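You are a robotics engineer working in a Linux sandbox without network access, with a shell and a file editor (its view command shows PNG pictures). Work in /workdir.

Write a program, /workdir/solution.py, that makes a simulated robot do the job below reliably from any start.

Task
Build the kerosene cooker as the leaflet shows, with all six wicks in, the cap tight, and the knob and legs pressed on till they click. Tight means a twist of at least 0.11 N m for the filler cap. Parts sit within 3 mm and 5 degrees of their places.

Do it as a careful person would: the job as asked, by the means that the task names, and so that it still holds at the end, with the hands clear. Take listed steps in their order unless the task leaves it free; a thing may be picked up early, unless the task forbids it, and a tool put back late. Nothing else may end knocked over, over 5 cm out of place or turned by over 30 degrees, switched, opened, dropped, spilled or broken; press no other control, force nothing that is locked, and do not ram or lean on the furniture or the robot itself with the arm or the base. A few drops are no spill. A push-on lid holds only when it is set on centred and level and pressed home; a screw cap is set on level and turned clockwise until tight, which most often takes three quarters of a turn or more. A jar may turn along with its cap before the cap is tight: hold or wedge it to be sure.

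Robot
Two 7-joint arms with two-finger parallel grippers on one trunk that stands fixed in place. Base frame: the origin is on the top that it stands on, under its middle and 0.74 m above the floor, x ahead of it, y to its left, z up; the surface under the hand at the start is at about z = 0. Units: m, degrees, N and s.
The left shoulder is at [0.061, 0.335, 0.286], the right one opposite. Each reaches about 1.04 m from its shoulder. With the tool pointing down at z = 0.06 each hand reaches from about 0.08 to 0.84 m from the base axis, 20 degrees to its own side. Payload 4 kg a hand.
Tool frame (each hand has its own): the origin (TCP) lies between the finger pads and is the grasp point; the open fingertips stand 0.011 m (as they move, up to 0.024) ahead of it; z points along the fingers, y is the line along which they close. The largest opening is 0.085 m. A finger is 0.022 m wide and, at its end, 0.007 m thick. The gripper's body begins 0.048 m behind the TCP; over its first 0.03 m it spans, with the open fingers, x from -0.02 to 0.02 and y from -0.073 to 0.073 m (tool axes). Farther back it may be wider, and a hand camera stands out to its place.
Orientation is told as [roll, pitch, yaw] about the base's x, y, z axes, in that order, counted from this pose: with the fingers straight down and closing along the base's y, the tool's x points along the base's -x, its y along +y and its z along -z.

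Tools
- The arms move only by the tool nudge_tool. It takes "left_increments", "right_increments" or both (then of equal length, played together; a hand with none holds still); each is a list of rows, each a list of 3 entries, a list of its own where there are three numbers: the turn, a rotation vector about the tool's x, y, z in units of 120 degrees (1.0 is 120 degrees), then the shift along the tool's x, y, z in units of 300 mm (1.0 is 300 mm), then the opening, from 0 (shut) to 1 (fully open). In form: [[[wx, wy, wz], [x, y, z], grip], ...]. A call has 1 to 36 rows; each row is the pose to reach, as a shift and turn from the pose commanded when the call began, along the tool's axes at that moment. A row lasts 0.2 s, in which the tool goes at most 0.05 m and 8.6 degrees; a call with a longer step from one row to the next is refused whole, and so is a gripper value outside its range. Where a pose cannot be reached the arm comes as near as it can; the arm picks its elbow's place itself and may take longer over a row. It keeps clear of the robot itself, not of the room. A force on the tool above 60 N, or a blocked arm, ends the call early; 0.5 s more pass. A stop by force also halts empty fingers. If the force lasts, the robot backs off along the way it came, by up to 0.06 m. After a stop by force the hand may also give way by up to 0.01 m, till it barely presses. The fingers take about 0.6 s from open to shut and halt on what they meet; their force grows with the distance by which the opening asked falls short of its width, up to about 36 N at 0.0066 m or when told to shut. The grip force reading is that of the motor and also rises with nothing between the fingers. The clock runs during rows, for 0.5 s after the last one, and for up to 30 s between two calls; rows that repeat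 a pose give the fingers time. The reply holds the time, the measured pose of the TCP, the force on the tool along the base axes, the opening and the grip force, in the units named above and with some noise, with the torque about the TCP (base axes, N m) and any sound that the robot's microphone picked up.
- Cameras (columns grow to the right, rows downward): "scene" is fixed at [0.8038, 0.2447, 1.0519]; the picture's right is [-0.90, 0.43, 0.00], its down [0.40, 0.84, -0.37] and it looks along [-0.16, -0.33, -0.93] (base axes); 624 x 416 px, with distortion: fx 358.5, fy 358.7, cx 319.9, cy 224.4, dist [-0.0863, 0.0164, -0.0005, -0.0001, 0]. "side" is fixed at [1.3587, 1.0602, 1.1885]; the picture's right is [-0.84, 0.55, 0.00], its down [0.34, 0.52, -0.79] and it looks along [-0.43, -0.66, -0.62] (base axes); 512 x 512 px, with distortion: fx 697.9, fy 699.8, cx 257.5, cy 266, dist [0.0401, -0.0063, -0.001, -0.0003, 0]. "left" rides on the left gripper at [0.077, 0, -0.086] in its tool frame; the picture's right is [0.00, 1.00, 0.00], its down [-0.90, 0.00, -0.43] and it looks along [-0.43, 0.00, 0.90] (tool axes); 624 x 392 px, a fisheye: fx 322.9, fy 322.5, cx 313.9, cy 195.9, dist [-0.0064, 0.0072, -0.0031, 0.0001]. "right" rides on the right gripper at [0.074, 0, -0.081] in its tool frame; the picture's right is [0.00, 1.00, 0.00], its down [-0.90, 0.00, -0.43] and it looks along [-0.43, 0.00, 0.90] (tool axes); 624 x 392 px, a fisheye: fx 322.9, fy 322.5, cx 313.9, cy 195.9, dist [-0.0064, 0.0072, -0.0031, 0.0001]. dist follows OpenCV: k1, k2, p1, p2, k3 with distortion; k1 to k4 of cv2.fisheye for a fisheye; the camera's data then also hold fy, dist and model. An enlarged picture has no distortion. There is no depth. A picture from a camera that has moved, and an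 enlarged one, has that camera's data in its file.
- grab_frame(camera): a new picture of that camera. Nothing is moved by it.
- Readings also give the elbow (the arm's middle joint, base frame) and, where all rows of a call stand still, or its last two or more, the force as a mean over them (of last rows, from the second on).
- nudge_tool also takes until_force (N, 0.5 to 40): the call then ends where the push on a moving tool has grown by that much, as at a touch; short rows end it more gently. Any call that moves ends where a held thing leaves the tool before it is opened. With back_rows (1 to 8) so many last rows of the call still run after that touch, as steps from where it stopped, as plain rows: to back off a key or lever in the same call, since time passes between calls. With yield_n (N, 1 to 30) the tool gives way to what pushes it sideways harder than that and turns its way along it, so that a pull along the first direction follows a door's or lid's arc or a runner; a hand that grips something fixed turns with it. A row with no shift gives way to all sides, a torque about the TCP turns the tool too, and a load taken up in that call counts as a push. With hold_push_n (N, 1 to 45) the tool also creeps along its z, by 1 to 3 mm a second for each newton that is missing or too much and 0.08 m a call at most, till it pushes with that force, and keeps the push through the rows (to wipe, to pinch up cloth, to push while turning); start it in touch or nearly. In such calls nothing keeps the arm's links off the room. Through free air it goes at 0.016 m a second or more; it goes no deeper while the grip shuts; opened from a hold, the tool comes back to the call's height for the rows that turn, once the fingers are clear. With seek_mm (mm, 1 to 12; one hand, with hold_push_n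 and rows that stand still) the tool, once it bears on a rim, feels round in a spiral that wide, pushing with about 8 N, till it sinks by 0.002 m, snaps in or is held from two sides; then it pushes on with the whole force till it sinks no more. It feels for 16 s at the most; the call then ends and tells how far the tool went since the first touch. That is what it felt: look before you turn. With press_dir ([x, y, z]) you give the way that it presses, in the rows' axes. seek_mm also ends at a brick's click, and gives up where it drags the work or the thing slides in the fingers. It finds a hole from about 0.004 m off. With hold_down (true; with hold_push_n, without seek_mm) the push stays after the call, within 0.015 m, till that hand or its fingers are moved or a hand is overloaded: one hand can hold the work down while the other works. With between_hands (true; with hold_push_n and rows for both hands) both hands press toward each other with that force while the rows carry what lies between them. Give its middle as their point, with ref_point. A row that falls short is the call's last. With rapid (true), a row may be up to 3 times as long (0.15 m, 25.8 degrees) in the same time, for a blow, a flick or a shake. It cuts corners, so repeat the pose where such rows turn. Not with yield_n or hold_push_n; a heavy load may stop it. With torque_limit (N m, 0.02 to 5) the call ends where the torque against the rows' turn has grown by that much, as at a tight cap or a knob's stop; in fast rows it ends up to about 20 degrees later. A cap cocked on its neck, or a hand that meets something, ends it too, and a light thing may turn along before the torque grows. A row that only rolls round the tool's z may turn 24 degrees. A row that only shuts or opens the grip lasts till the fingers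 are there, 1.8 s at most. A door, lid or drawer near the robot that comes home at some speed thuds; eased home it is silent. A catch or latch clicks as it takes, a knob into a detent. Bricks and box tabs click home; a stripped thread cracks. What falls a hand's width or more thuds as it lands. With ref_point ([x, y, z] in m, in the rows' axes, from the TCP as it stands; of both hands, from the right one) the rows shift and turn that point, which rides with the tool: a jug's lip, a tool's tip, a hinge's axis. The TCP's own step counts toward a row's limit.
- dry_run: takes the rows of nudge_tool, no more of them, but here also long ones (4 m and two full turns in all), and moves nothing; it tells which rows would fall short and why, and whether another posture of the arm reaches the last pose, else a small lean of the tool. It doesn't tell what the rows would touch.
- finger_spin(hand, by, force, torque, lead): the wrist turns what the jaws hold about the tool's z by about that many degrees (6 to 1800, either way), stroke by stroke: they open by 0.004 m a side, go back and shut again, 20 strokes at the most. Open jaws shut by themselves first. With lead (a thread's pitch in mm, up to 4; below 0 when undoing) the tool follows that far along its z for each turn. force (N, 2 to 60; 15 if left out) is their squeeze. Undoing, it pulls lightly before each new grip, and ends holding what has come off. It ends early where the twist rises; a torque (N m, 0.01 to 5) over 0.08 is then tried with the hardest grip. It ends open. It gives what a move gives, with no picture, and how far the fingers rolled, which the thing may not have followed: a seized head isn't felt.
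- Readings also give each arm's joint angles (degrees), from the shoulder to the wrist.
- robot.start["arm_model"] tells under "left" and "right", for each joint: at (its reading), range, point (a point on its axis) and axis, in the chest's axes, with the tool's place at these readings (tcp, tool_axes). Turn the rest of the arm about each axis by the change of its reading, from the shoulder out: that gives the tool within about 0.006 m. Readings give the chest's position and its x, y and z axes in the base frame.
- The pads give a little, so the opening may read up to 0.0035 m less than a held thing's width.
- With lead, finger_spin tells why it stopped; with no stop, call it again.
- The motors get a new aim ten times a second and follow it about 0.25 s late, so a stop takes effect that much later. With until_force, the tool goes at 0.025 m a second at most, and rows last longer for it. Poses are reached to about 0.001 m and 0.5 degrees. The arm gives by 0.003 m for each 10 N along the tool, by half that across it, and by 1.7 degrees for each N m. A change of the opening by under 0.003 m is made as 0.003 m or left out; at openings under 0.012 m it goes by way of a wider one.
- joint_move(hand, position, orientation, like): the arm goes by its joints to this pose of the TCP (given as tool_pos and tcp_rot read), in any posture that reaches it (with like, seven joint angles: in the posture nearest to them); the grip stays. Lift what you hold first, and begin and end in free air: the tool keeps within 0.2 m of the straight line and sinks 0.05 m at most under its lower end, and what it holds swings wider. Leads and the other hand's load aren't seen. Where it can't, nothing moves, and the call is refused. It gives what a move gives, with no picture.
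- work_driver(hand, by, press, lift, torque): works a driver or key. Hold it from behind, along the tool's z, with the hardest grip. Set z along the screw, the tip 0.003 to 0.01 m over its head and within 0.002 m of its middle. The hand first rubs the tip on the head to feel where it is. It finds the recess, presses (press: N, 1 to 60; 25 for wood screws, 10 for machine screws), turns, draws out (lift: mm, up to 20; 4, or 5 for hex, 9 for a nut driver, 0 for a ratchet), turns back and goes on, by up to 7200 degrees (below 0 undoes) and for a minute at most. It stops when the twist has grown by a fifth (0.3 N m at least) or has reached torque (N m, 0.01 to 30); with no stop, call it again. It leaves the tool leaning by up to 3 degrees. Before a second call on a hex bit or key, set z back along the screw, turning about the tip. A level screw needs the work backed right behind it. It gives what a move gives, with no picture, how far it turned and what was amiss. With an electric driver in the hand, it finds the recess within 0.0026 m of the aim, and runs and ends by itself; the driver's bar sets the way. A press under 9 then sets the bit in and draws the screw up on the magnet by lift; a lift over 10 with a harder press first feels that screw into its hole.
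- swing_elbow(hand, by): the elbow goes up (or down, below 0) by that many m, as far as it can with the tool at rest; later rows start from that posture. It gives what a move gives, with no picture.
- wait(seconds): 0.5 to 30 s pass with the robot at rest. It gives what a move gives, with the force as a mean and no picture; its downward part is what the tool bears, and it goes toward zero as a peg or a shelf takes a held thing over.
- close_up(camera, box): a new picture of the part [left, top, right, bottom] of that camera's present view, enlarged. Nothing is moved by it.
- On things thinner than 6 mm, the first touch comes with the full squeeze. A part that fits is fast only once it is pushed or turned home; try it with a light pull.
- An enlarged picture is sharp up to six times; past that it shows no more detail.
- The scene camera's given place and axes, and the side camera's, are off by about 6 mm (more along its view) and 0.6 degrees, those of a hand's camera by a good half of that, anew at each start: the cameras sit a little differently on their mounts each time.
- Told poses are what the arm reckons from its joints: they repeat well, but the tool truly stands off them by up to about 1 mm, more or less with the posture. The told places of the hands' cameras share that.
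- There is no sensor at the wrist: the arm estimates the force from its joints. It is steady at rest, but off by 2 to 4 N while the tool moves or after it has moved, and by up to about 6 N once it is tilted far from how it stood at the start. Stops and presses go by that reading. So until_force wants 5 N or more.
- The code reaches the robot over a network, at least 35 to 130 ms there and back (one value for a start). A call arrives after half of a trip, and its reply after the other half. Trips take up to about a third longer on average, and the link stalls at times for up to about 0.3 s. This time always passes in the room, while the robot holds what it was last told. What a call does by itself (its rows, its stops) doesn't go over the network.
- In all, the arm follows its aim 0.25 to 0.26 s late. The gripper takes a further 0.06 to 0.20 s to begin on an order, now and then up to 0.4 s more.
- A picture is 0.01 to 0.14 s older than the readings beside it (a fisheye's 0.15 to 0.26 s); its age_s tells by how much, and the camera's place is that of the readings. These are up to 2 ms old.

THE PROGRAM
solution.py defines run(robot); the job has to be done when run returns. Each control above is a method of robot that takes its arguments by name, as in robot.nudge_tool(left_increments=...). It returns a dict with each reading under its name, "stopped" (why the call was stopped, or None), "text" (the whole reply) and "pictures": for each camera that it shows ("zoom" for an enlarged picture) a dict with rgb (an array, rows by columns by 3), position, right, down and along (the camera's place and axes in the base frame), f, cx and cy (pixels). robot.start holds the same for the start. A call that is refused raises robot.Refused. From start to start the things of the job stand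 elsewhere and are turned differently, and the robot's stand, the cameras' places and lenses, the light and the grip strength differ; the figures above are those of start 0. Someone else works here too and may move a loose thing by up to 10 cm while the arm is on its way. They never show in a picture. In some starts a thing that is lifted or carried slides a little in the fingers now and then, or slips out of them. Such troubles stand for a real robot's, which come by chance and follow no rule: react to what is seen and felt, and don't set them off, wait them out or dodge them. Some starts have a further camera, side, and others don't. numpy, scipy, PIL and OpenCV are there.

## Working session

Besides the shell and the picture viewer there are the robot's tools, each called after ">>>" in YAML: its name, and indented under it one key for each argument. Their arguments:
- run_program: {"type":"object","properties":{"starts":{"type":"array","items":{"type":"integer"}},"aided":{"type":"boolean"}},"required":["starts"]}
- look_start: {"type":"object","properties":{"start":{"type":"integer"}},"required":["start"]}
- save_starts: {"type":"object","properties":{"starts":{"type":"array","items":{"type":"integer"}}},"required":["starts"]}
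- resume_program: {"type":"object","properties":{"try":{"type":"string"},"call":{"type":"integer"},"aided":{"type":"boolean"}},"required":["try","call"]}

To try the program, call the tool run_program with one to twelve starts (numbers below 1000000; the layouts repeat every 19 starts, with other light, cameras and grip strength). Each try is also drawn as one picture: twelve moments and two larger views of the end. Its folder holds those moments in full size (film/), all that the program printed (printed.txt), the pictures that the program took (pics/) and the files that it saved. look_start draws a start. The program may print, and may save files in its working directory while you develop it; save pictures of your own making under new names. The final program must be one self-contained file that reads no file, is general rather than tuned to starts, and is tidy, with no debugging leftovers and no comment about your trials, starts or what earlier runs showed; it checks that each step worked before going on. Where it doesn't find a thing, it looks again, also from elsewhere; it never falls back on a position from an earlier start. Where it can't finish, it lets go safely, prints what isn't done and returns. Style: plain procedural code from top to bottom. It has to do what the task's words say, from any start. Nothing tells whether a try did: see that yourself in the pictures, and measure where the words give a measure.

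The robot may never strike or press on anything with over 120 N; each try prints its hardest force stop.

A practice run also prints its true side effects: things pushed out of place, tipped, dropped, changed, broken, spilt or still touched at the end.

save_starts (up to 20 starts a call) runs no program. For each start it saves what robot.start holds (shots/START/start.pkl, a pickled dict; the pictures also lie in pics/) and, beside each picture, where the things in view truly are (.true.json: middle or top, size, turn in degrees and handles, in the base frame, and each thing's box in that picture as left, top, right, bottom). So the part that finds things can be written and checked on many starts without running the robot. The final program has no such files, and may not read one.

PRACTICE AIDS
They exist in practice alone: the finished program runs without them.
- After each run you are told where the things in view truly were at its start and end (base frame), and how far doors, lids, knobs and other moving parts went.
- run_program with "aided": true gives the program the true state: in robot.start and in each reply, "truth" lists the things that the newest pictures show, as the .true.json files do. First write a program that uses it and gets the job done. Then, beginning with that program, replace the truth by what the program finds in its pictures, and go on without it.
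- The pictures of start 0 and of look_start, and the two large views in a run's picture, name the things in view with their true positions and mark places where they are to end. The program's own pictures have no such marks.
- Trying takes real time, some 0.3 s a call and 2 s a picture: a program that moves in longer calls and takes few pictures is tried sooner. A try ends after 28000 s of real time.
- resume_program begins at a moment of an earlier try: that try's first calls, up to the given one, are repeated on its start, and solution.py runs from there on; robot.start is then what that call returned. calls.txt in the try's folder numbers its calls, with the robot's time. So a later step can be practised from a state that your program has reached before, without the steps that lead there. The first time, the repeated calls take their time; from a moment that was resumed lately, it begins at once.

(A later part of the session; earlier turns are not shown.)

```bash
cd /workdir && ls -la . dev src runs && wc -l src/*.py dev/*.py
```

```text
.:
total 80
drwxr-xr-x  7 agent agent  4096 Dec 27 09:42 .
drwxr-xr-x 22 root  root   4096 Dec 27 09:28 ..
drwxr-xr-x  3 agent agent  4096 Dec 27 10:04 dev
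drwxr-xr-x  2 agent agent  4096 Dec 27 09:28 pics
drwxr-xr-x  9 agent agent  4096 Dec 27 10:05 runs
drwxr-xr-x 21 agent agent  4096 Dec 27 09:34 shots
-rw-r--r--  1 agent agent 42698 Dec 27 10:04 solution.py
drwxr-xr-x  3 agent agent  4096 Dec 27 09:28 start0
-rw-r--r--  1 agent agent   277 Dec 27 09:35 tools_truth.py

dev:
total 76
drwxr-xr-x 3 agent agent 4096 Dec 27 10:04 .
drwxr-xr-x 7 agent agent 4096 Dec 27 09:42 ..
-rw-r--r-- 1 agent agent  816 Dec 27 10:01 build.py
-rw-r--r-- 1 agent agent 2513 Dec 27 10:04 dbg.py
-rw-r--r-- 1 agent agent  653 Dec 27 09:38 e1.py
-rw-r--r-- 1 agent agent 1035 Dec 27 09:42 e2.py
-rw-r--r-- 1 agent agent 1167 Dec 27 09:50 e3.py
-rw-r--r-- 1 agent agent  231 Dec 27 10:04 e4.py
-rw-r--r-- 1 agent agent 2451 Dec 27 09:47 fit0.py
-rw-r--r-- 1 agent agent 2267 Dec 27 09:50 kin0.py
-rw-r--r-- 1 agent agent 3115 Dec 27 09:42 lib0.py
-rw-r--r-- 1 agent agent  710 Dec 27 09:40 mont.py
drwxr-xr-x 2 agent agent 4096 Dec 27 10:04 src
-rw-r--r-- 1 agent agent 1116 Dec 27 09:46 t1.py
-rw-r--r-- 1 agent agent 1414 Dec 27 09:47 t2.py
-rw-r--r-- 1 agent agent  859 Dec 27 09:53 t3.py
-rw-r--r-- 1 agent agent 1438 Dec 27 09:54 t4.py
-rw-r--r-- 1 agent agent 1016 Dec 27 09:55 t5.py
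-rw-r--r-- 1 agent agent 1552 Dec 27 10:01 t6.py

runs:
total 36
drwxr-xr-x 9 agent agent 4096 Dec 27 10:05 .
drwxr-xr-x 7 agent agent 4096 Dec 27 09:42 ..
drwxr-xr-x 4 agent agent 4096 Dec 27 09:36 002_start8
drwxr-xr-x 3 agent agent 4096 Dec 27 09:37 003_start17
drwxr-xr-x 4 agent agent 4096 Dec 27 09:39 004_start8
drwxr-xr-x 4 agent agent 4096 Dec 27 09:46 005_start8
drwxr-xr-x 4 agent agent 4096 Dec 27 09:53 006_start8
drwxr-xr-x 4 agent agent 4096 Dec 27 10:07 007_start1
drwxr-xr-x 4 agent agent 4096 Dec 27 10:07 007_start17ls: cannot access 'src': No such file or directory
```

```bash
cd /workdir && cat src/10_head.py src/20_shapes.py
```

```text
cat: src/10_head.py: No such file or directory
cat: src/20_shapes.py: No such file or directory
```

```bash
cd /workdir && cat src/30_vision.py
```

```text
cat: src/30_vision.py: No such file or directory
```

```bash
cd /workdir && cat src/40_arms.py src/50_survey.py
```

```text
cat: src/40_arms.py: No such file or directory
cat: src/50_survey.py: No such file or directory
```

```bash
cd /workdir && cat dev/build.py dev/dbg.py dev/e4.py dev/mont.py; cat tools_truth.py
```

```text
import glob,sys,re
def source(debug=True,extra=()):
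    txt=''.join(open(f).read() for f in sorted(glob.glob('/workdir/dev/src/*.py')))
    if not debug:
        txt=''.join(l for l in txt.splitlines(True) if not l.rstrip().endswith('#DBG'))
    else:
        txt+='\n'+open('/workdir/dev/dbg.py').read()
    for f in extra: txt+='\n'+open(f).read()
    return txt
def load():
    import types
    m=types.ModuleType('sol'); src=source(); open('/tmp/sol_dev.py','w').write(src); exec(compile(src,'/tmp/sol_dev.py','exec'),m.__dict__); return m
if __name__=='__main__':
    a=sys.argv[1:]
    if a[:1]==['final']: open('/workdir/solution.py','w').write(source(False).rstrip()+'\n')
    else: open('/workdir/solution.py','w').write(source(True,a))
    compile(open('/workdir/solution.py').read(),'solution.py','exec')
np.set_printoptions(suppress=True, linewidth=200, legacy='1.25')
def overlay(view, items, scale=1, others=()):
    im=cv2.resize(np.clip(view.rgb[...,::-1],0,255).astype(np.uint8),None,fx=scale,fy=scale,interpolation=cv2.INTER_CUBIC)
    for kind,T in items:
        f=SHAPES[kind]
        P=apply(T,outline(kind,T,eye_pose(view)[:3,3],max(f.radius,f.height/2)/10)[0]); P=P[in_sight(view,P,others)]
        for u,v in (project(view,P)+.5)*scale-.5:
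            cv2.circle(im,(int(u*16),int(v*16)),16,(255,0,255),-1,cv2.LINE_AA,4)
    return im
def fmt(T):
    return '[%.1f %.1f %.1f] tilt %.1f hd %.0f yaw %.1f'%(*(T[:3,3]*1000),tilt_of(T),heading(T[:3,2]),heading(T[:3,0]))
import pickle as _pk, time as _tm
_T0=_tm.time(); _VIEWS=[]; _N=[0]; _LOG=[]
def note(*a):
    line=' '.join(str(round(float(x),3)) if isinstance(x,(float,np.floating)) else str(x) for x in a)
    line='[%d t%.0f r%.0f v%d] '%(_N[0],getattr(S,'reading',{}).get('time',0),_tm.time()-_T0,len(_VIEWS)-1)+line
    if hasattr(S,'robot'):
        open('notes.txt','a').write(line+'\n')
    else: print(line)
def trace(name,arguments,reply):
    _N[0]+=1
    h=arguments.get('hand') or next((k[:-11] for k in arguments if k.endswith('_increments')),None)
    if name=='close_up': return
    h=h or 'left'
    opts={k:v for k,v in arguments.items() if not k.endswith('_increments') and k not in('like','orientation','position')}
    extra=[l for l in reply['text'].split('\n') if not l.startswith(('time','left_','right_','chest','left joints','right joints'))]
    T=tool_pose(h)
    open('trace.txt','a').write('%d t%.1f %s %s n%d %s p%s rot%s F%s M%s w%.1f g%.0f j7 %.0f sw %.0f %s\n'%(_N[0],reply['time'],name,h,len(arguments.get(h+'_increments',[])),opts,np.round(T[:3,3]*1000,1),reply[h+'_tcp_rot'],reply[h+'_wrist_force'],reply[h+'_wrist_torque'],reply[h+'_gripper_width']*1000,reply[h+'_finger_force'],joints_of(h)[6],swivel_of(h),extra))
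def keep_view(view):
    d=dict(view.__dict__); d['rgb']=view.rgb.astype(np.uint8); d['maps']={}
    d['things']=dict(S.things); d['held']={k:dict(v.__dict__) for k,v in S.held.items()}; d['mount_error']=dict(S.mount_error); d['truth']=S.reading.get('truth'); d['call']=_N[0]
    _VIEWS.append(1)
    with open('views.pkl','ab') as f: _pk.dump(d,f)
def load_views(run):
    out=[]
    with open(run+'/views.pkl','rb') as f:
        while True:
            try: d=_pk.load(f)
            except EOFError: return out
            d['rgb']=d['rgb'].astype(np.float32); out.append(SimpleNamespace(**d))
def run(robot):
    set_up(robot)
    for hand in HANDS: straighten(hand)
    find_layout()
    for hand in HANDS:
        calibrate(hand, hand=='right')
        survey_views(hand, S.things[hand+' board'][1][:3,3])
    note('end')
import cv2, numpy as np, sys
def mont(files,out='/tmp/a.png',cols=3,size=624):
    ims=[]
    for f in files:
        im=cv2.imread(f) if isinstance(f,str) else f
        s=min(size/im.shape[1],size/im.shape[0]); im=cv2.resize(im,None,fx=s,fy=s,interpolation=cv2.INTER_AREA if s<1 else cv2.INTER_CUBIC)
        ims.append(im)
    H=max(i.shape[0] for i in ims); W=max(i.shape[1] for i in ims)
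    ims=[np.pad(i,((0,H-i.shape[0]),(0,W-i.shape[1]),(0,0))) for i in ims]
    while len(ims)%cols: ims.append(np.zeros_like(ims[0]))
    cv2.imwrite(out,np.vstack([np.hstack(ims[j:j+cols]) for j in range(0,len(ims),cols)]))
if __name__=='__main__':
    mont(sys.argv[3:],cols=int(sys.argv[1]),size=int(sys.argv[2]))
import json,glob,pickle
def truth(s):
    out=[]
    for f in glob.glob(f'/workdir/shots/{s}/pics/*.true.json'):
        for t in json.load(open(f))['things']:
            if not any(o['name']==t['name'] and o['centre']==t['centre'] for o in out): out.append(t)
    return out
```

```bash
cd /workdir/dev && cat src/10_head.py src/20_shapes.py
```

```text
"""Builds the kerosene cooker in the leaflet's order: knob and cap, six wicks, small sleeve, wide
sleeve, flame spreader, heat shield, three legs, pan ring.

Every thing has a small outline model. It is found by matching that outline to the edges in the
cameras' pictures, measured again just before it is gripped, once more in the fingers, and a last
time in its place. Poses are 4 x 4 matrices in the base frame; a thing's own frame lies in the
middle of its foot, with z along its axis.
"""
from types import SimpleNamespace

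import cv2
import numpy as np
from scipy.optimize import least_squares
from scipy.spatial.transform import Rotation

MM = 0.001
HANDS = ("left", "right")
UP = np.array([0.0, 0.0, 1.0])
BOARD_TOP = 9 * MM

S = SimpleNamespace()


class Trouble(Exception):
    """A step that cannot be carried out as things stand."""


# ---------------------------------------------------------------- poses

def unit(v):
    return v / (np.linalg.norm(v, axis=-1, keepdims=True) + 1e-12)


def pose(position=(0, 0, 0), turn=None):
    T = np.eye(4)
    T[:3, 3] = position
    if turn is not None:
        T[:3, :3] = turn
    return T


def turn_by(rotvec):
    return pose(turn=Rotation.from_rotvec(rotvec).as_matrix())


def turn_z(degrees):
    c, s = np.cos(np.radians(degrees)), np.sin(np.radians(degrees))
    return np.array([[c, -s, 0, 0], [s, c, 0, 0], [0, 0, 1, 0], [0, 0, 0, 1.0]])


def turn_y(degrees):
    c, s = np.cos(np.radians(degrees)), np.sin(np.radians(degrees))
    return np.array([[c, 0, s, 0], [0, 1, 0, 0], [-s, 0, c, 0], [0, 0, 0, 1.0]])


def inverse(T):
    return pose(-T[:3, :3].T @ T[:3, 3], T[:3, :3].T)


def apply(T, points):
    return np.asarray(points) @ T[:3, :3].T + T[:3, 3]


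def shifted(T, by):
    return pose(T[:3, 3] + by, T[:3, :3])


def rotvec_of(T):
    return Rotation.from_matrix(T[:3, :3]).as_rotvec()


def angle_between(a, b):
    return np.degrees(np.arccos(np.clip(unit(a) @ unit(b), -1, 1)))


def turn_between(A, B):
    return np.degrees(np.arccos(np.clip((np.sum(A[:3, :3] * B[:3, :3]) - 1) / 2, -1, 1)))


def tilt_of(T):
    return angle_between(T[:3, 2], UP)


def heading(v):
    return np.degrees(np.arctan2(v[1], v[0]))


def polar(radius, degrees):
    return radius * np.cos(np.radians(degrees)), radius * np.sin(np.radians(degrees))


def grid(centre, reach, step):
    steps = np.arange(-round(reach / step), round(reach / step) + 1) * step
    return np.stack(np.meshgrid(centre[0] + steps, centre[1] + steps), axis=-1).reshape(-1, 2)


DOWN = turn_y(180)


# ---------------------------------------------------------------- the things' shapes, in mm

def shape(radius, height, circles=(), walls=(), solids=(), lines=(), colour=None, face=()):
    """circles: (r, z, x, y) edges; walls: (r, z0, z1, x, y) cylinders whose sides show;
    solids: (r_in, r_out, z0, z1, x, y) tubes that hide and obstruct; lines: straight edges;
    face: points that should show the named colour."""
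    def table(rows, width):
        return np.array([list(row) + [0] * (width - len(row)) for row in rows], float).reshape(-1, width) * MM
    return SimpleNamespace(radius=radius * MM, height=height * MM, circles=table(circles, 4),
                           walls=table(walls, 5), solids=table(solids, 6), lines=table(lines, 6),
                           colour=colour, face=table(face, 3))


def around(radius, z, count):
    return [(*polar(radius, 360 * k / count), z) for k in range(count)]


def polygon(corners):
    return [(*a, *b) for a, b in zip(corners, corners[1:] + corners[:1])]


def tube_shape(outer, inner, height, colour=None, face=()):
    return shape(outer, height, [(outer, height), (inner + 0.5, height), (outer, 0), (inner + 0.5, 0)],
                 [(outer, 0, height)], [(inner, outer, 0, height)], colour=colour, face=face)


TUBES = [polar(34, 30 + 60 * k) for k in range(6)]
SOCKETS = [polar(85, 60 + 120 * k) for k in range(3)]
NECK = polar(85, 0)
SPINDLE = polar(85, 120)
FINS = (0, 120, 240)

SHAPES = {
    "tank": shape(
        105, 87,
        [(100.2, 55), (105, 50), (54.4, 61), (41, 67.5), (18.6, 79), (9.1, 66, *NECK), (6.3, 66, *NECK),
         (2.8, 73, *SPINDLE)]
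        + [(r, z, *at) for at in TUBES for r, z in ((6.8, 87), (4.5, 85.8))]
        + [(r, 70, *at) for at in SOCKETS for r in (10.5, 8)],
        [(4, 56, 71.5, *SPINDLE), (9.1, 56, 66, *NECK)],
        [(0, 105, 0, 50), (0, 100, 50, 55), (0, 56, 55, 60), (0, 42.7, 60, 66), (0, 20.7, 66, 77.5),
         (0, 9.1, 55, 66, *NECK), (0, 4, 55, 72, *SPINDLE)]
        + [(5.7, 6.8, 66, 87, *at) for at in TUBES] + [(0, 10.5, 55, 70, *at) for at in SOCKETS],
        colour="green", face=around(68, 55, 12)),
    "board": shape(205, 9, lines=polygon([(150, 140, 9), (-150, 140, 9), (-150, -140, 9), (150, -140, 9)]),
                   colour="bright", face=[(x, y, 9) for x in (-135, 0, 135) for y in (-125, 0, 125)]),
    "leaflet": shape(270, 253, lines=polygon([(0, 215, 0), (0, -215, 0), (-160, -215, 253), (-160, 215, 253)]),
                     colour="white", face=[(-160 * k, y, 253 * k) for k in (0.04, 0.35, 0.65, 0.9)
                                           for y in (-205, -100, 0, 100, 205)]),
    "cap": shape(13.1, 17, [(12, 17), (13.1, 16), (13.1, 0), (9.6, 0)], [(13.1, 0, 16)],
                 [(9.6, 13.1, 0, 16), (0, 13.1, 14, 16)], colour="red", face=around(6, 12, 3) + around(6, 5, 3)),
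    "knob": shape(11.4, 18, [(10.4, 18), (11.4, 17), (11.4, 0), (4.8, 0)], [(11.4, 0, 17)],
                  [(0, 11.4, 0, 17)], colour="white", face=around(6, 16, 5)),
    "wick": shape(4, 40, [(3, 40), (4, 39), (3.6, 0.4)], [(4, 1, 39)], [(0, 4, 0.8, 39)],
                  colour="white", face=around(1.2, 40, 3)),
    "small sleeve": tube_shape(24.3, 21.5, 65),
    "wide sleeve": tube_shape(46.3, 43.5, 75),
    "spreader": shape(29, 26, [(6.4, 26), (7.8, 24.6), (28.7, 9)], [(7.8, 10, 24.6)],
                      [(0, 29, 6, 8.7), (0, 20.5, 0, 6), (0, 7.8, 9, 24.6)]),
    "shield": tube_shape(60, 57.3, 100, colour="dark", face=around(59, 80, 8)),
    "leg": shape(6, 121, [(2, 121), (5.9, 108), (5.6, 0.4)], [(6, 1, 108), (3.3, 109, 118.5)],
                 [(0, 6, 0.8, 108), (0, 3.3, 108, 119)]),
    "ring": shape(
        96, 27, [(77, 4), (63, 4)] + [(r, 4, *at) for at in SOCKETS for r in (11, 4.3)],
        solids=[(63, 77, 0, 4)] + [(4.3, 11, 0, 4, *at) for at in SOCKETS]
        + [(0, 3, 4, 27, *polar(r, fin)) for fin in FINS for r in range(39, 76, 5)],
        lines=[(*apply(turn_z(fin), (37, y, 26.5)), *apply(turn_z(fin), (76, y, 26.5)))
               for fin in FINS for y in (-2.5, 2.5)],
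        colour="dark", face=around(70, 4, 12)),
    "wick holder": shape(7.5, 16, [(7.5, 16), (5.2, 16), (7.5, 0)], [(7.5, 0, 16)], [(5.2, 7.5, 0, 16)]),
    "leg holder": shape(10, 25, [(10, 25), (7.4, 25), (10, 0)], [(10, 0, 25)], [(7.4, 10, 0, 25)]),
}


def middle_of(kind, T):
    return apply(T, (0, 0, SHAPES[kind].height / 2))


def finger_tip(width):
    """How far the fingertips stand ahead of the tool's origin at this opening."""
    return np.sqrt(0.05715 ** 2 - (width / 2 - 0.0049) ** 2) - 0.0328


def hand_boxes(width):
    """The gripper as boxes (low corner, high corner) in the tool frame; the fingers come first."""
    half, tip = width / 2 / MM, finger_tip(width) / MM
    finger = [(-11, half, tip - 38, 11, half + 7.5, tip),
              (-8, half + 7, tip - 40, 8, half + 13.5, tip - 6),
              (-16, half - 1, tip - 56, 16, half + 32, tip - 38)]
    boxes = finger + [(x0, -y1, z0, x1, -y0, z1) for x0, y0, z0, x1, y1, z1 in finger]
    boxes += [(-23, -min(half + 49, 77), tip - 72, 23, min(half + 49, 77), tip - 54),
              (-23, -77, -100, 23, 77, tip - 72),
              (-56, -17, -123, -28, 17, -82),
              (30, -17, -125, 100, 17, -77),
              (-41, -41, -200, 41, 41, -97),
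              (30, -51, -166, 80, 51, -137),
              (-49, -49, -355, 49, 49, -200)]
    return np.array(boxes).reshape(-1, 2, 3) * MM


def outline(kind, T, eye, spacing):
    """Points and tangents, in the thing's own frame, of the edges that it shows to an eye."""
    form = SHAPES[kind]
    eye = apply(inverse(T), eye)
    points, tangents = [], []
    for r, z, x, y in form.circles:
        count = int(np.clip(2 * np.pi * r / spacing, 8, 72))
        a = (np.arange(count) + 0.5) * 2 * np.pi / count
        points.append(np.c_[x + r * np.cos(a), y + r * np.sin(a), np.full(count, z)])
        tangents.append(np.c_[-np.sin(a), np.cos(a), np.zeros(count)])
    lines = list(form.lines)
    for r, z0, z1, x, y in form.walls:
        away = np.hypot(eye[0] - x, eye[1] - y)
        if away > 1.5 * r:
            for side in (-1, 1):
                dx, dy = polar(r, heading(eye[:2] - (x, y)) + side * np.degrees(np.arccos(r / away)))
                lines.append(np.array([x + dx, y + dy, z0, x + dx, y + dy, z1]))
    for line in lines:
        run = line[3:] - line[:3]
        count = int(min(np.linalg.norm(np.cross(run, unit(eye - line[:3]))) / spacing, 36))
        points.append(line[:3] + run * ((np.arange(count) + 0.5) / max(count, 1))[:, None])
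        tangents.append(np.tile(unit(run), (count, 1)))
    points, tangents = np.vstack(points), np.vstack(tangents)
    free = ~behind_solids(points, eye, form.solids, 0.35 * MM)
    return points[free], tangents[free]


def behind_solids(points, eye, solids, shrink):
    """Which points are hidden from the eye by upright tubes (all in one frame)."""
    inner, outer, z0, z1, x, y = solids.T[:, :, None]
    ray = eye - points
    rise = np.where(np.abs(ray[:, 2]) < 1e-9, 1e-9, ray[:, 2])
    a, b = (z0 + shrink - points[:, 2]) / rise, (z1 - shrink - points[:, 2]) / rise
    enter, leave = np.maximum(np.minimum(a, b), 0), np.minimum(np.maximum(a, b), 1)
    dx, dy = points[:, 0] - x, points[:, 1] - y
    nearest = -(dx * ray[:, 0] + dy * ray[:, 1]) / (ray[:, 0] ** 2 + ray[:, 1] ** 2 + 1e-12)
    radii = [np.hypot(dx + t * ray[:, 0], dy + t * ray[:, 1])
             for t in (np.clip(nearest, enter, leave), enter, leave)]
    hollow = (inner > 0) & (np.maximum(radii[1], radii[2]) < inner + shrink)
    return ((enter < leave) & (radii[0] < outer - shrink) & ~hollow).any(axis=0)


def behind_boxes(points, eye, boxes):
    ray = eye - points
    ray = np.where(np.abs(ray) < 1e-9, 1e-9, ray)
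    a, b = (boxes[:, None, 0] - points) / ray, (boxes[:, None, 1] - points) / ray
    enter, leave = np.minimum(a, b).max(axis=2), np.maximum(a, b).min(axis=2)
    return (np.maximum(enter, 0) < np.minimum(leave, 1)).any(axis=0)
```

```bash
cd /workdir/dev && cat src/30_vision.py
```

```text
# ---------------------------------------------------------------- reading pictures

def camera_pose(picture):
    u, _, v = np.linalg.svd(np.c_[picture["right"], picture["down"], picture["along"]])
    return pose(picture["position"], u @ v)


def make_view(camera, picture, tool=None, width=None):
    rgb = picture["rgb"].astype(np.float32)
    return SimpleNamespace(camera=camera, told=camera_pose(picture), f=picture["f"], rgb=rgb, maps={},
                           centre=np.array([picture["cx"], picture["cy"]]), tool=tool, width=width)


def eye_pose(view):
    return view.told @ S.mount_error[view.camera]


def project(view, points):
    local = apply(inverse(eye_pose(view)), points)
    return local[..., :2] / np.maximum(local[..., 2:], 1e-3) * view.f + view.centre


def pixel_size(view, point):
    return max(apply(inverse(eye_pose(view)), point)[2], 0.02) / view.f


def sample(image, pixels):
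    pixels = np.asarray(pixels, np.float32)
    return cv2.remap(image, pixels[..., 0], pixels[..., 1], cv2.INTER_LINEAR, borderMode=cv2.BORDER_CONSTANT)


def gradients(view, blur):
    """Colour gradients along columns and rows, as a share of the brightness nearby."""
    blur = 2 ** (round(2 * np.log2(max(blur, 1))) / 2)
    if blur not in view.maps:
        smooth = cv2.GaussianBlur(view.rgb, (0, 0), blur)
        size = int(12 * blur) | 1
        level = cv2.blur(cv2.blur(smooth, (size, size)), (size, size)) + 20
        view.maps[blur] = [cv2.Sobel(smooth, -1, dx, 1 - dx) * (blur / 8) / level for dx in (1, 0)]
    return view.maps[blur]


def edge_field(view, blur):
    """Per pixel: how surely an edge runs there, times (cos, sin) of twice its normal's angle."""
    key = ("edges", round(2 * np.log2(max(blur, 1))))
    if key not in view.maps:
        gx, gy = gradients(view, blur / 1.4)
        xx, yy, xy = (gx * gx).sum(axis=2), (gy * gy).sum(axis=2), (gx * gy).sum(axis=2)
        field = np.dstack([xx - yy, 2 * xy]) / (xx + yy + 0.07 ** 2)[..., None]
        view.maps[key] = cv2.GaussianBlur(field, (0, 0), max(blur / 2, 0.5))
    return view.maps[key]


def colour_field(view, colour):
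    """Per pixel: how well it shows a colour, from 0 to 1, judged against the rest of the picture."""
    if colour not in view.maps:
        log = np.log(cv2.GaussianBlur(view.rgb, (0, 0), 1) + 10)
        r, g, b = np.moveaxis(log - np.median(log[::4, ::4], axis=(0, 1)), 2, 0)
        amount = {"red": (r - 2 * g + b - 0.15) / 0.3, "green": (g - r - 0.15) / 0.25,
                  "white": np.minimum((b - 0.1) / 0.3, (b - r + 0.02) / 0.12), "bright": (r - 0.02) / 0.15,
                  "dark": (-r - 0.25) / 0.35}[colour]
        view.maps[colour] = np.clip(amount, 0, 1)
    return view.maps[colour]


def in_sight(view, points, others=()):
    """Which points lie in the picture and are hidden neither by the fingers nor by other things."""
    eye = eye_pose(view)[:3, 3]
    pixels = project(view, points)
    free = ((pixels > 3) & (pixels < np.array(view.rgb.shape[1::-1]) - 4)).all(axis=1)
    if view.tool is not None:
        to_tool = inverse(view.tool)
        fingers = hand_boxes(view.width)[:7] + np.array([-1, 1])[:, None] * (0.5 * MM, 0, 0.5 * MM)
        free &= ~behind_boxes(apply(to_tool, points), apply(to_tool, eye), fingers)
    for kind, T in others:
        to_thing = inverse(T)
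        free &= ~behind_solids(apply(to_thing, points), apply(to_thing, eye), SHAPES[kind].solids, 0.1 * MM)
    return free


def edge_normals(view, T, points, tangents):
    pixels = project(view, apply(T, points))
    along = unit(project(view, apply(T, points + 0.2 * MM * tangents)) - pixels)
    return pixels, np.c_[-along[:, 1], along[:, 0]]


def scan(kind, views, stances, spots, step):
    """Scores, about 0 to 1, for a thing in each stance (a pose at x = y = 0) on each spot (x, y)."""
    form = SHAPES[kind]
    spacing = max(form.radius, form.height / 2) / 5
    scores = np.zeros((len(stances), len(spots)))
    tiles = np.unique(np.floor((spots - spots.min(axis=0)) / max(0.1, 40 * step)), axis=0, return_inverse=True)[1]
    for tile in range(tiles.max() + 1):
        chosen = tiles.ravel() == tile
        centre = np.append(spots[chosen].mean(axis=0), 0)
        offsets = np.c_[spots[chosen], np.zeros(chosen.sum())] - centre
        for view in views:
            eye = eye_pose(view)
            to_eye = inverse(eye)
            moved = (offsets @ eye[:3, :3]).astype(np.float32)[:, None]
            field = edge_field(view, step / 2 / pixel_size(view, centre))

            def look_up(image, points):
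                local = apply(to_eye, points).astype(np.float32) + moved
                depth = np.float32(view.f) / np.maximum(local[..., 2], 1e-3)
                return cv2.remap(image, local[..., 0] * depth + np.float32(view.centre[0]),
                                 local[..., 1] * depth + np.float32(view.centre[1]), cv2.INTER_LINEAR)

            for k, stance in enumerate(stances):
                T = shifted(stance, centre)
                points, tangents = outline(kind, T, eye[:3, 3], spacing)
                nx, ny = edge_normals(view, T, points, tangents)[1].T
                wanted = np.c_[nx * nx - ny * ny, 2 * nx * ny].astype(np.float32).ravel()
                score = look_up(field, apply(T, points)).reshape(len(offsets), -1) @ wanted / len(points)
                if form.colour:
                    shade = look_up(colour_field(view, form.colour), apply(T, form.face)).mean(axis=1)
                    score = score * (0.5 + 0.5 * shade) + 0.15 * shade
                scores[k, chosen] += score / len(views)
    return scores


def best_matches(kind, views, stances, spots, step, count=1, apart=0.0):
    """The best-scoring (score, pose) pairs; with apart, no two of them nearer than that."""
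    scores = scan(kind, views, stances, spots, step)
    found = []
    for _ in range(count):
        k, i = np.unravel_index(scores.argmax(), scores.shape)
        found.append((scores[k, i], shifted(stances[k], (*spots[i], 0))))
        near = np.linalg.norm(spots - spots[i], axis=1) < max(apart, 3 * step)
        scores[slice(None) if apart else k, near] = -1
    return found


def match_edges(kind, T, view, scale, others):
    """Pairs each visible outline point with the nearest clear edge across it."""
    form = SHAPES[kind]
    points, tangents = outline(kind, T, eye_pose(view)[:3, 3], max(form.radius, form.height / 2) / 16)
    free = in_sight(view, apply(T, points), others)
    points, tangents = points[free], tangents[free]
    if len(points) < 6:
        return None
    pixels, normals = edge_normals(view, T, points, tangents)
    blur = max(scale / pixel_size(view, middle_of(kind, T)), 1)
    reach = np.linspace(-5, 5, 21) * blur
    line = pixels[:, None] + normals[:, None] * reach[:, None]
    gx, gy = (sample(g, line) for g in gradients(view, blur))
    nx, ny = normals.T[:, :, None, None]
    across, along = np.linalg.norm(gx * nx + gy * ny, axis=2), np.linalg.norm(gx * ny - gy * nx, axis=2)
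    before, here, after = across[:, :-2], across[:, 1:-1], across[:, 2:]
    sure = (here >= before) * (here > after) * (here > 1.8 * along[:, 1:-1]) * here ** 2 / (here ** 2 + 0.035 ** 2)
    row, best = np.arange(len(points)), (sure * np.exp(-(reach[1:-1] / blur) ** 2 / 18)).argmax(axis=1)
    before, here, after = before[row, best], here[row, best], after[row, best]
    offset = reach[best + 1] + blur / 4 * np.clip((after - before) / (2 * here - before - after + 1e-9), -1, 1)
    return SimpleNamespace(view=view, points=points, normals=normals, edges=pixels + normals * offset[:, None],
                           offset=offset, sure=sure[row, best], blur=blur)


def fit(kind, start, views, spread, frame=None, others=(), coarse=0.8 * MM):
    """Moves a thing's outline onto the pictures' edges. spread tells how far the start pose may be
    off, in mm along and degrees about the axes of frame. Returns the pose and its agreement."""
    frame = pose(middle_of(kind, start), start[:3, :3]) if frame is None else frame
    in_frame = inverse(frame) @ start
    spread = np.array(spread) * np.repeat([MM, np.radians(1)], 3)

    def moved(x):
        return frame @ pose(x[:3] * spread[:3]) @ turn_by(x[3:] * spread[3:]) @ in_frame

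    def misses(x, matches):
        T = moved(x)
        return np.concatenate([((project(m.view, apply(T, m.points)) - m.edges) * m.normals).sum(axis=1)
                               for m in matches])

    finest = min(pixel_size(view, middle_of(kind, start)) for view in views)
    scales = [coarse / 2 ** k for k in range(6) if coarse / 2 ** k > 1.3 * finest] + [finest]
    x = np.zeros(6)
    for scale in np.repeat(scales, 3):
        matches = [m for m in (match_edges(kind, moved(x), view, scale, others) for view in views) if m]
        if not matches:
            return start, 0.0
        blur = np.concatenate([np.full(len(m.sure), m.blur) for m in matches])
        worth = np.concatenate([m.sure * min(1, 60 / len(m.sure)) / (0.7 * m.blur) ** 2 for m in matches])
        miss = misses(x, matches)
        slope = np.stack([(misses(x + 1e-3 * e, matches) - miss) / 1e-3 for e in np.eye(6)], axis=1)
        change = np.zeros(6)
        for width in (4, 2.5, 1.6, 1.6):
            weight = worth / (1 + ((miss + slope @ change) / (width * blur)) ** 2) ** 2
            change = -np.linalg.solve(slope.T * weight @ slope + np.eye(6), slope.T * weight @ miss + x)
        x += change
    return moved(x), agreement(kind, moved(x), views, others)


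def agreement(kind, T, views, others=()):
    """The share of a thing's visible outline that lies on an edge of the pictures."""
    matches = [m for m in (match_edges(kind, T, view, 0.15 * MM, others) for view in views) if m]
    hits = [m.sure * np.exp(-(m.offset / (1.6 * m.blur)) ** 2) for m in matches]
    return float(np.concatenate(hits).sum() / max(sum(map(len, hits)), 20)) if hits else 0.0
```

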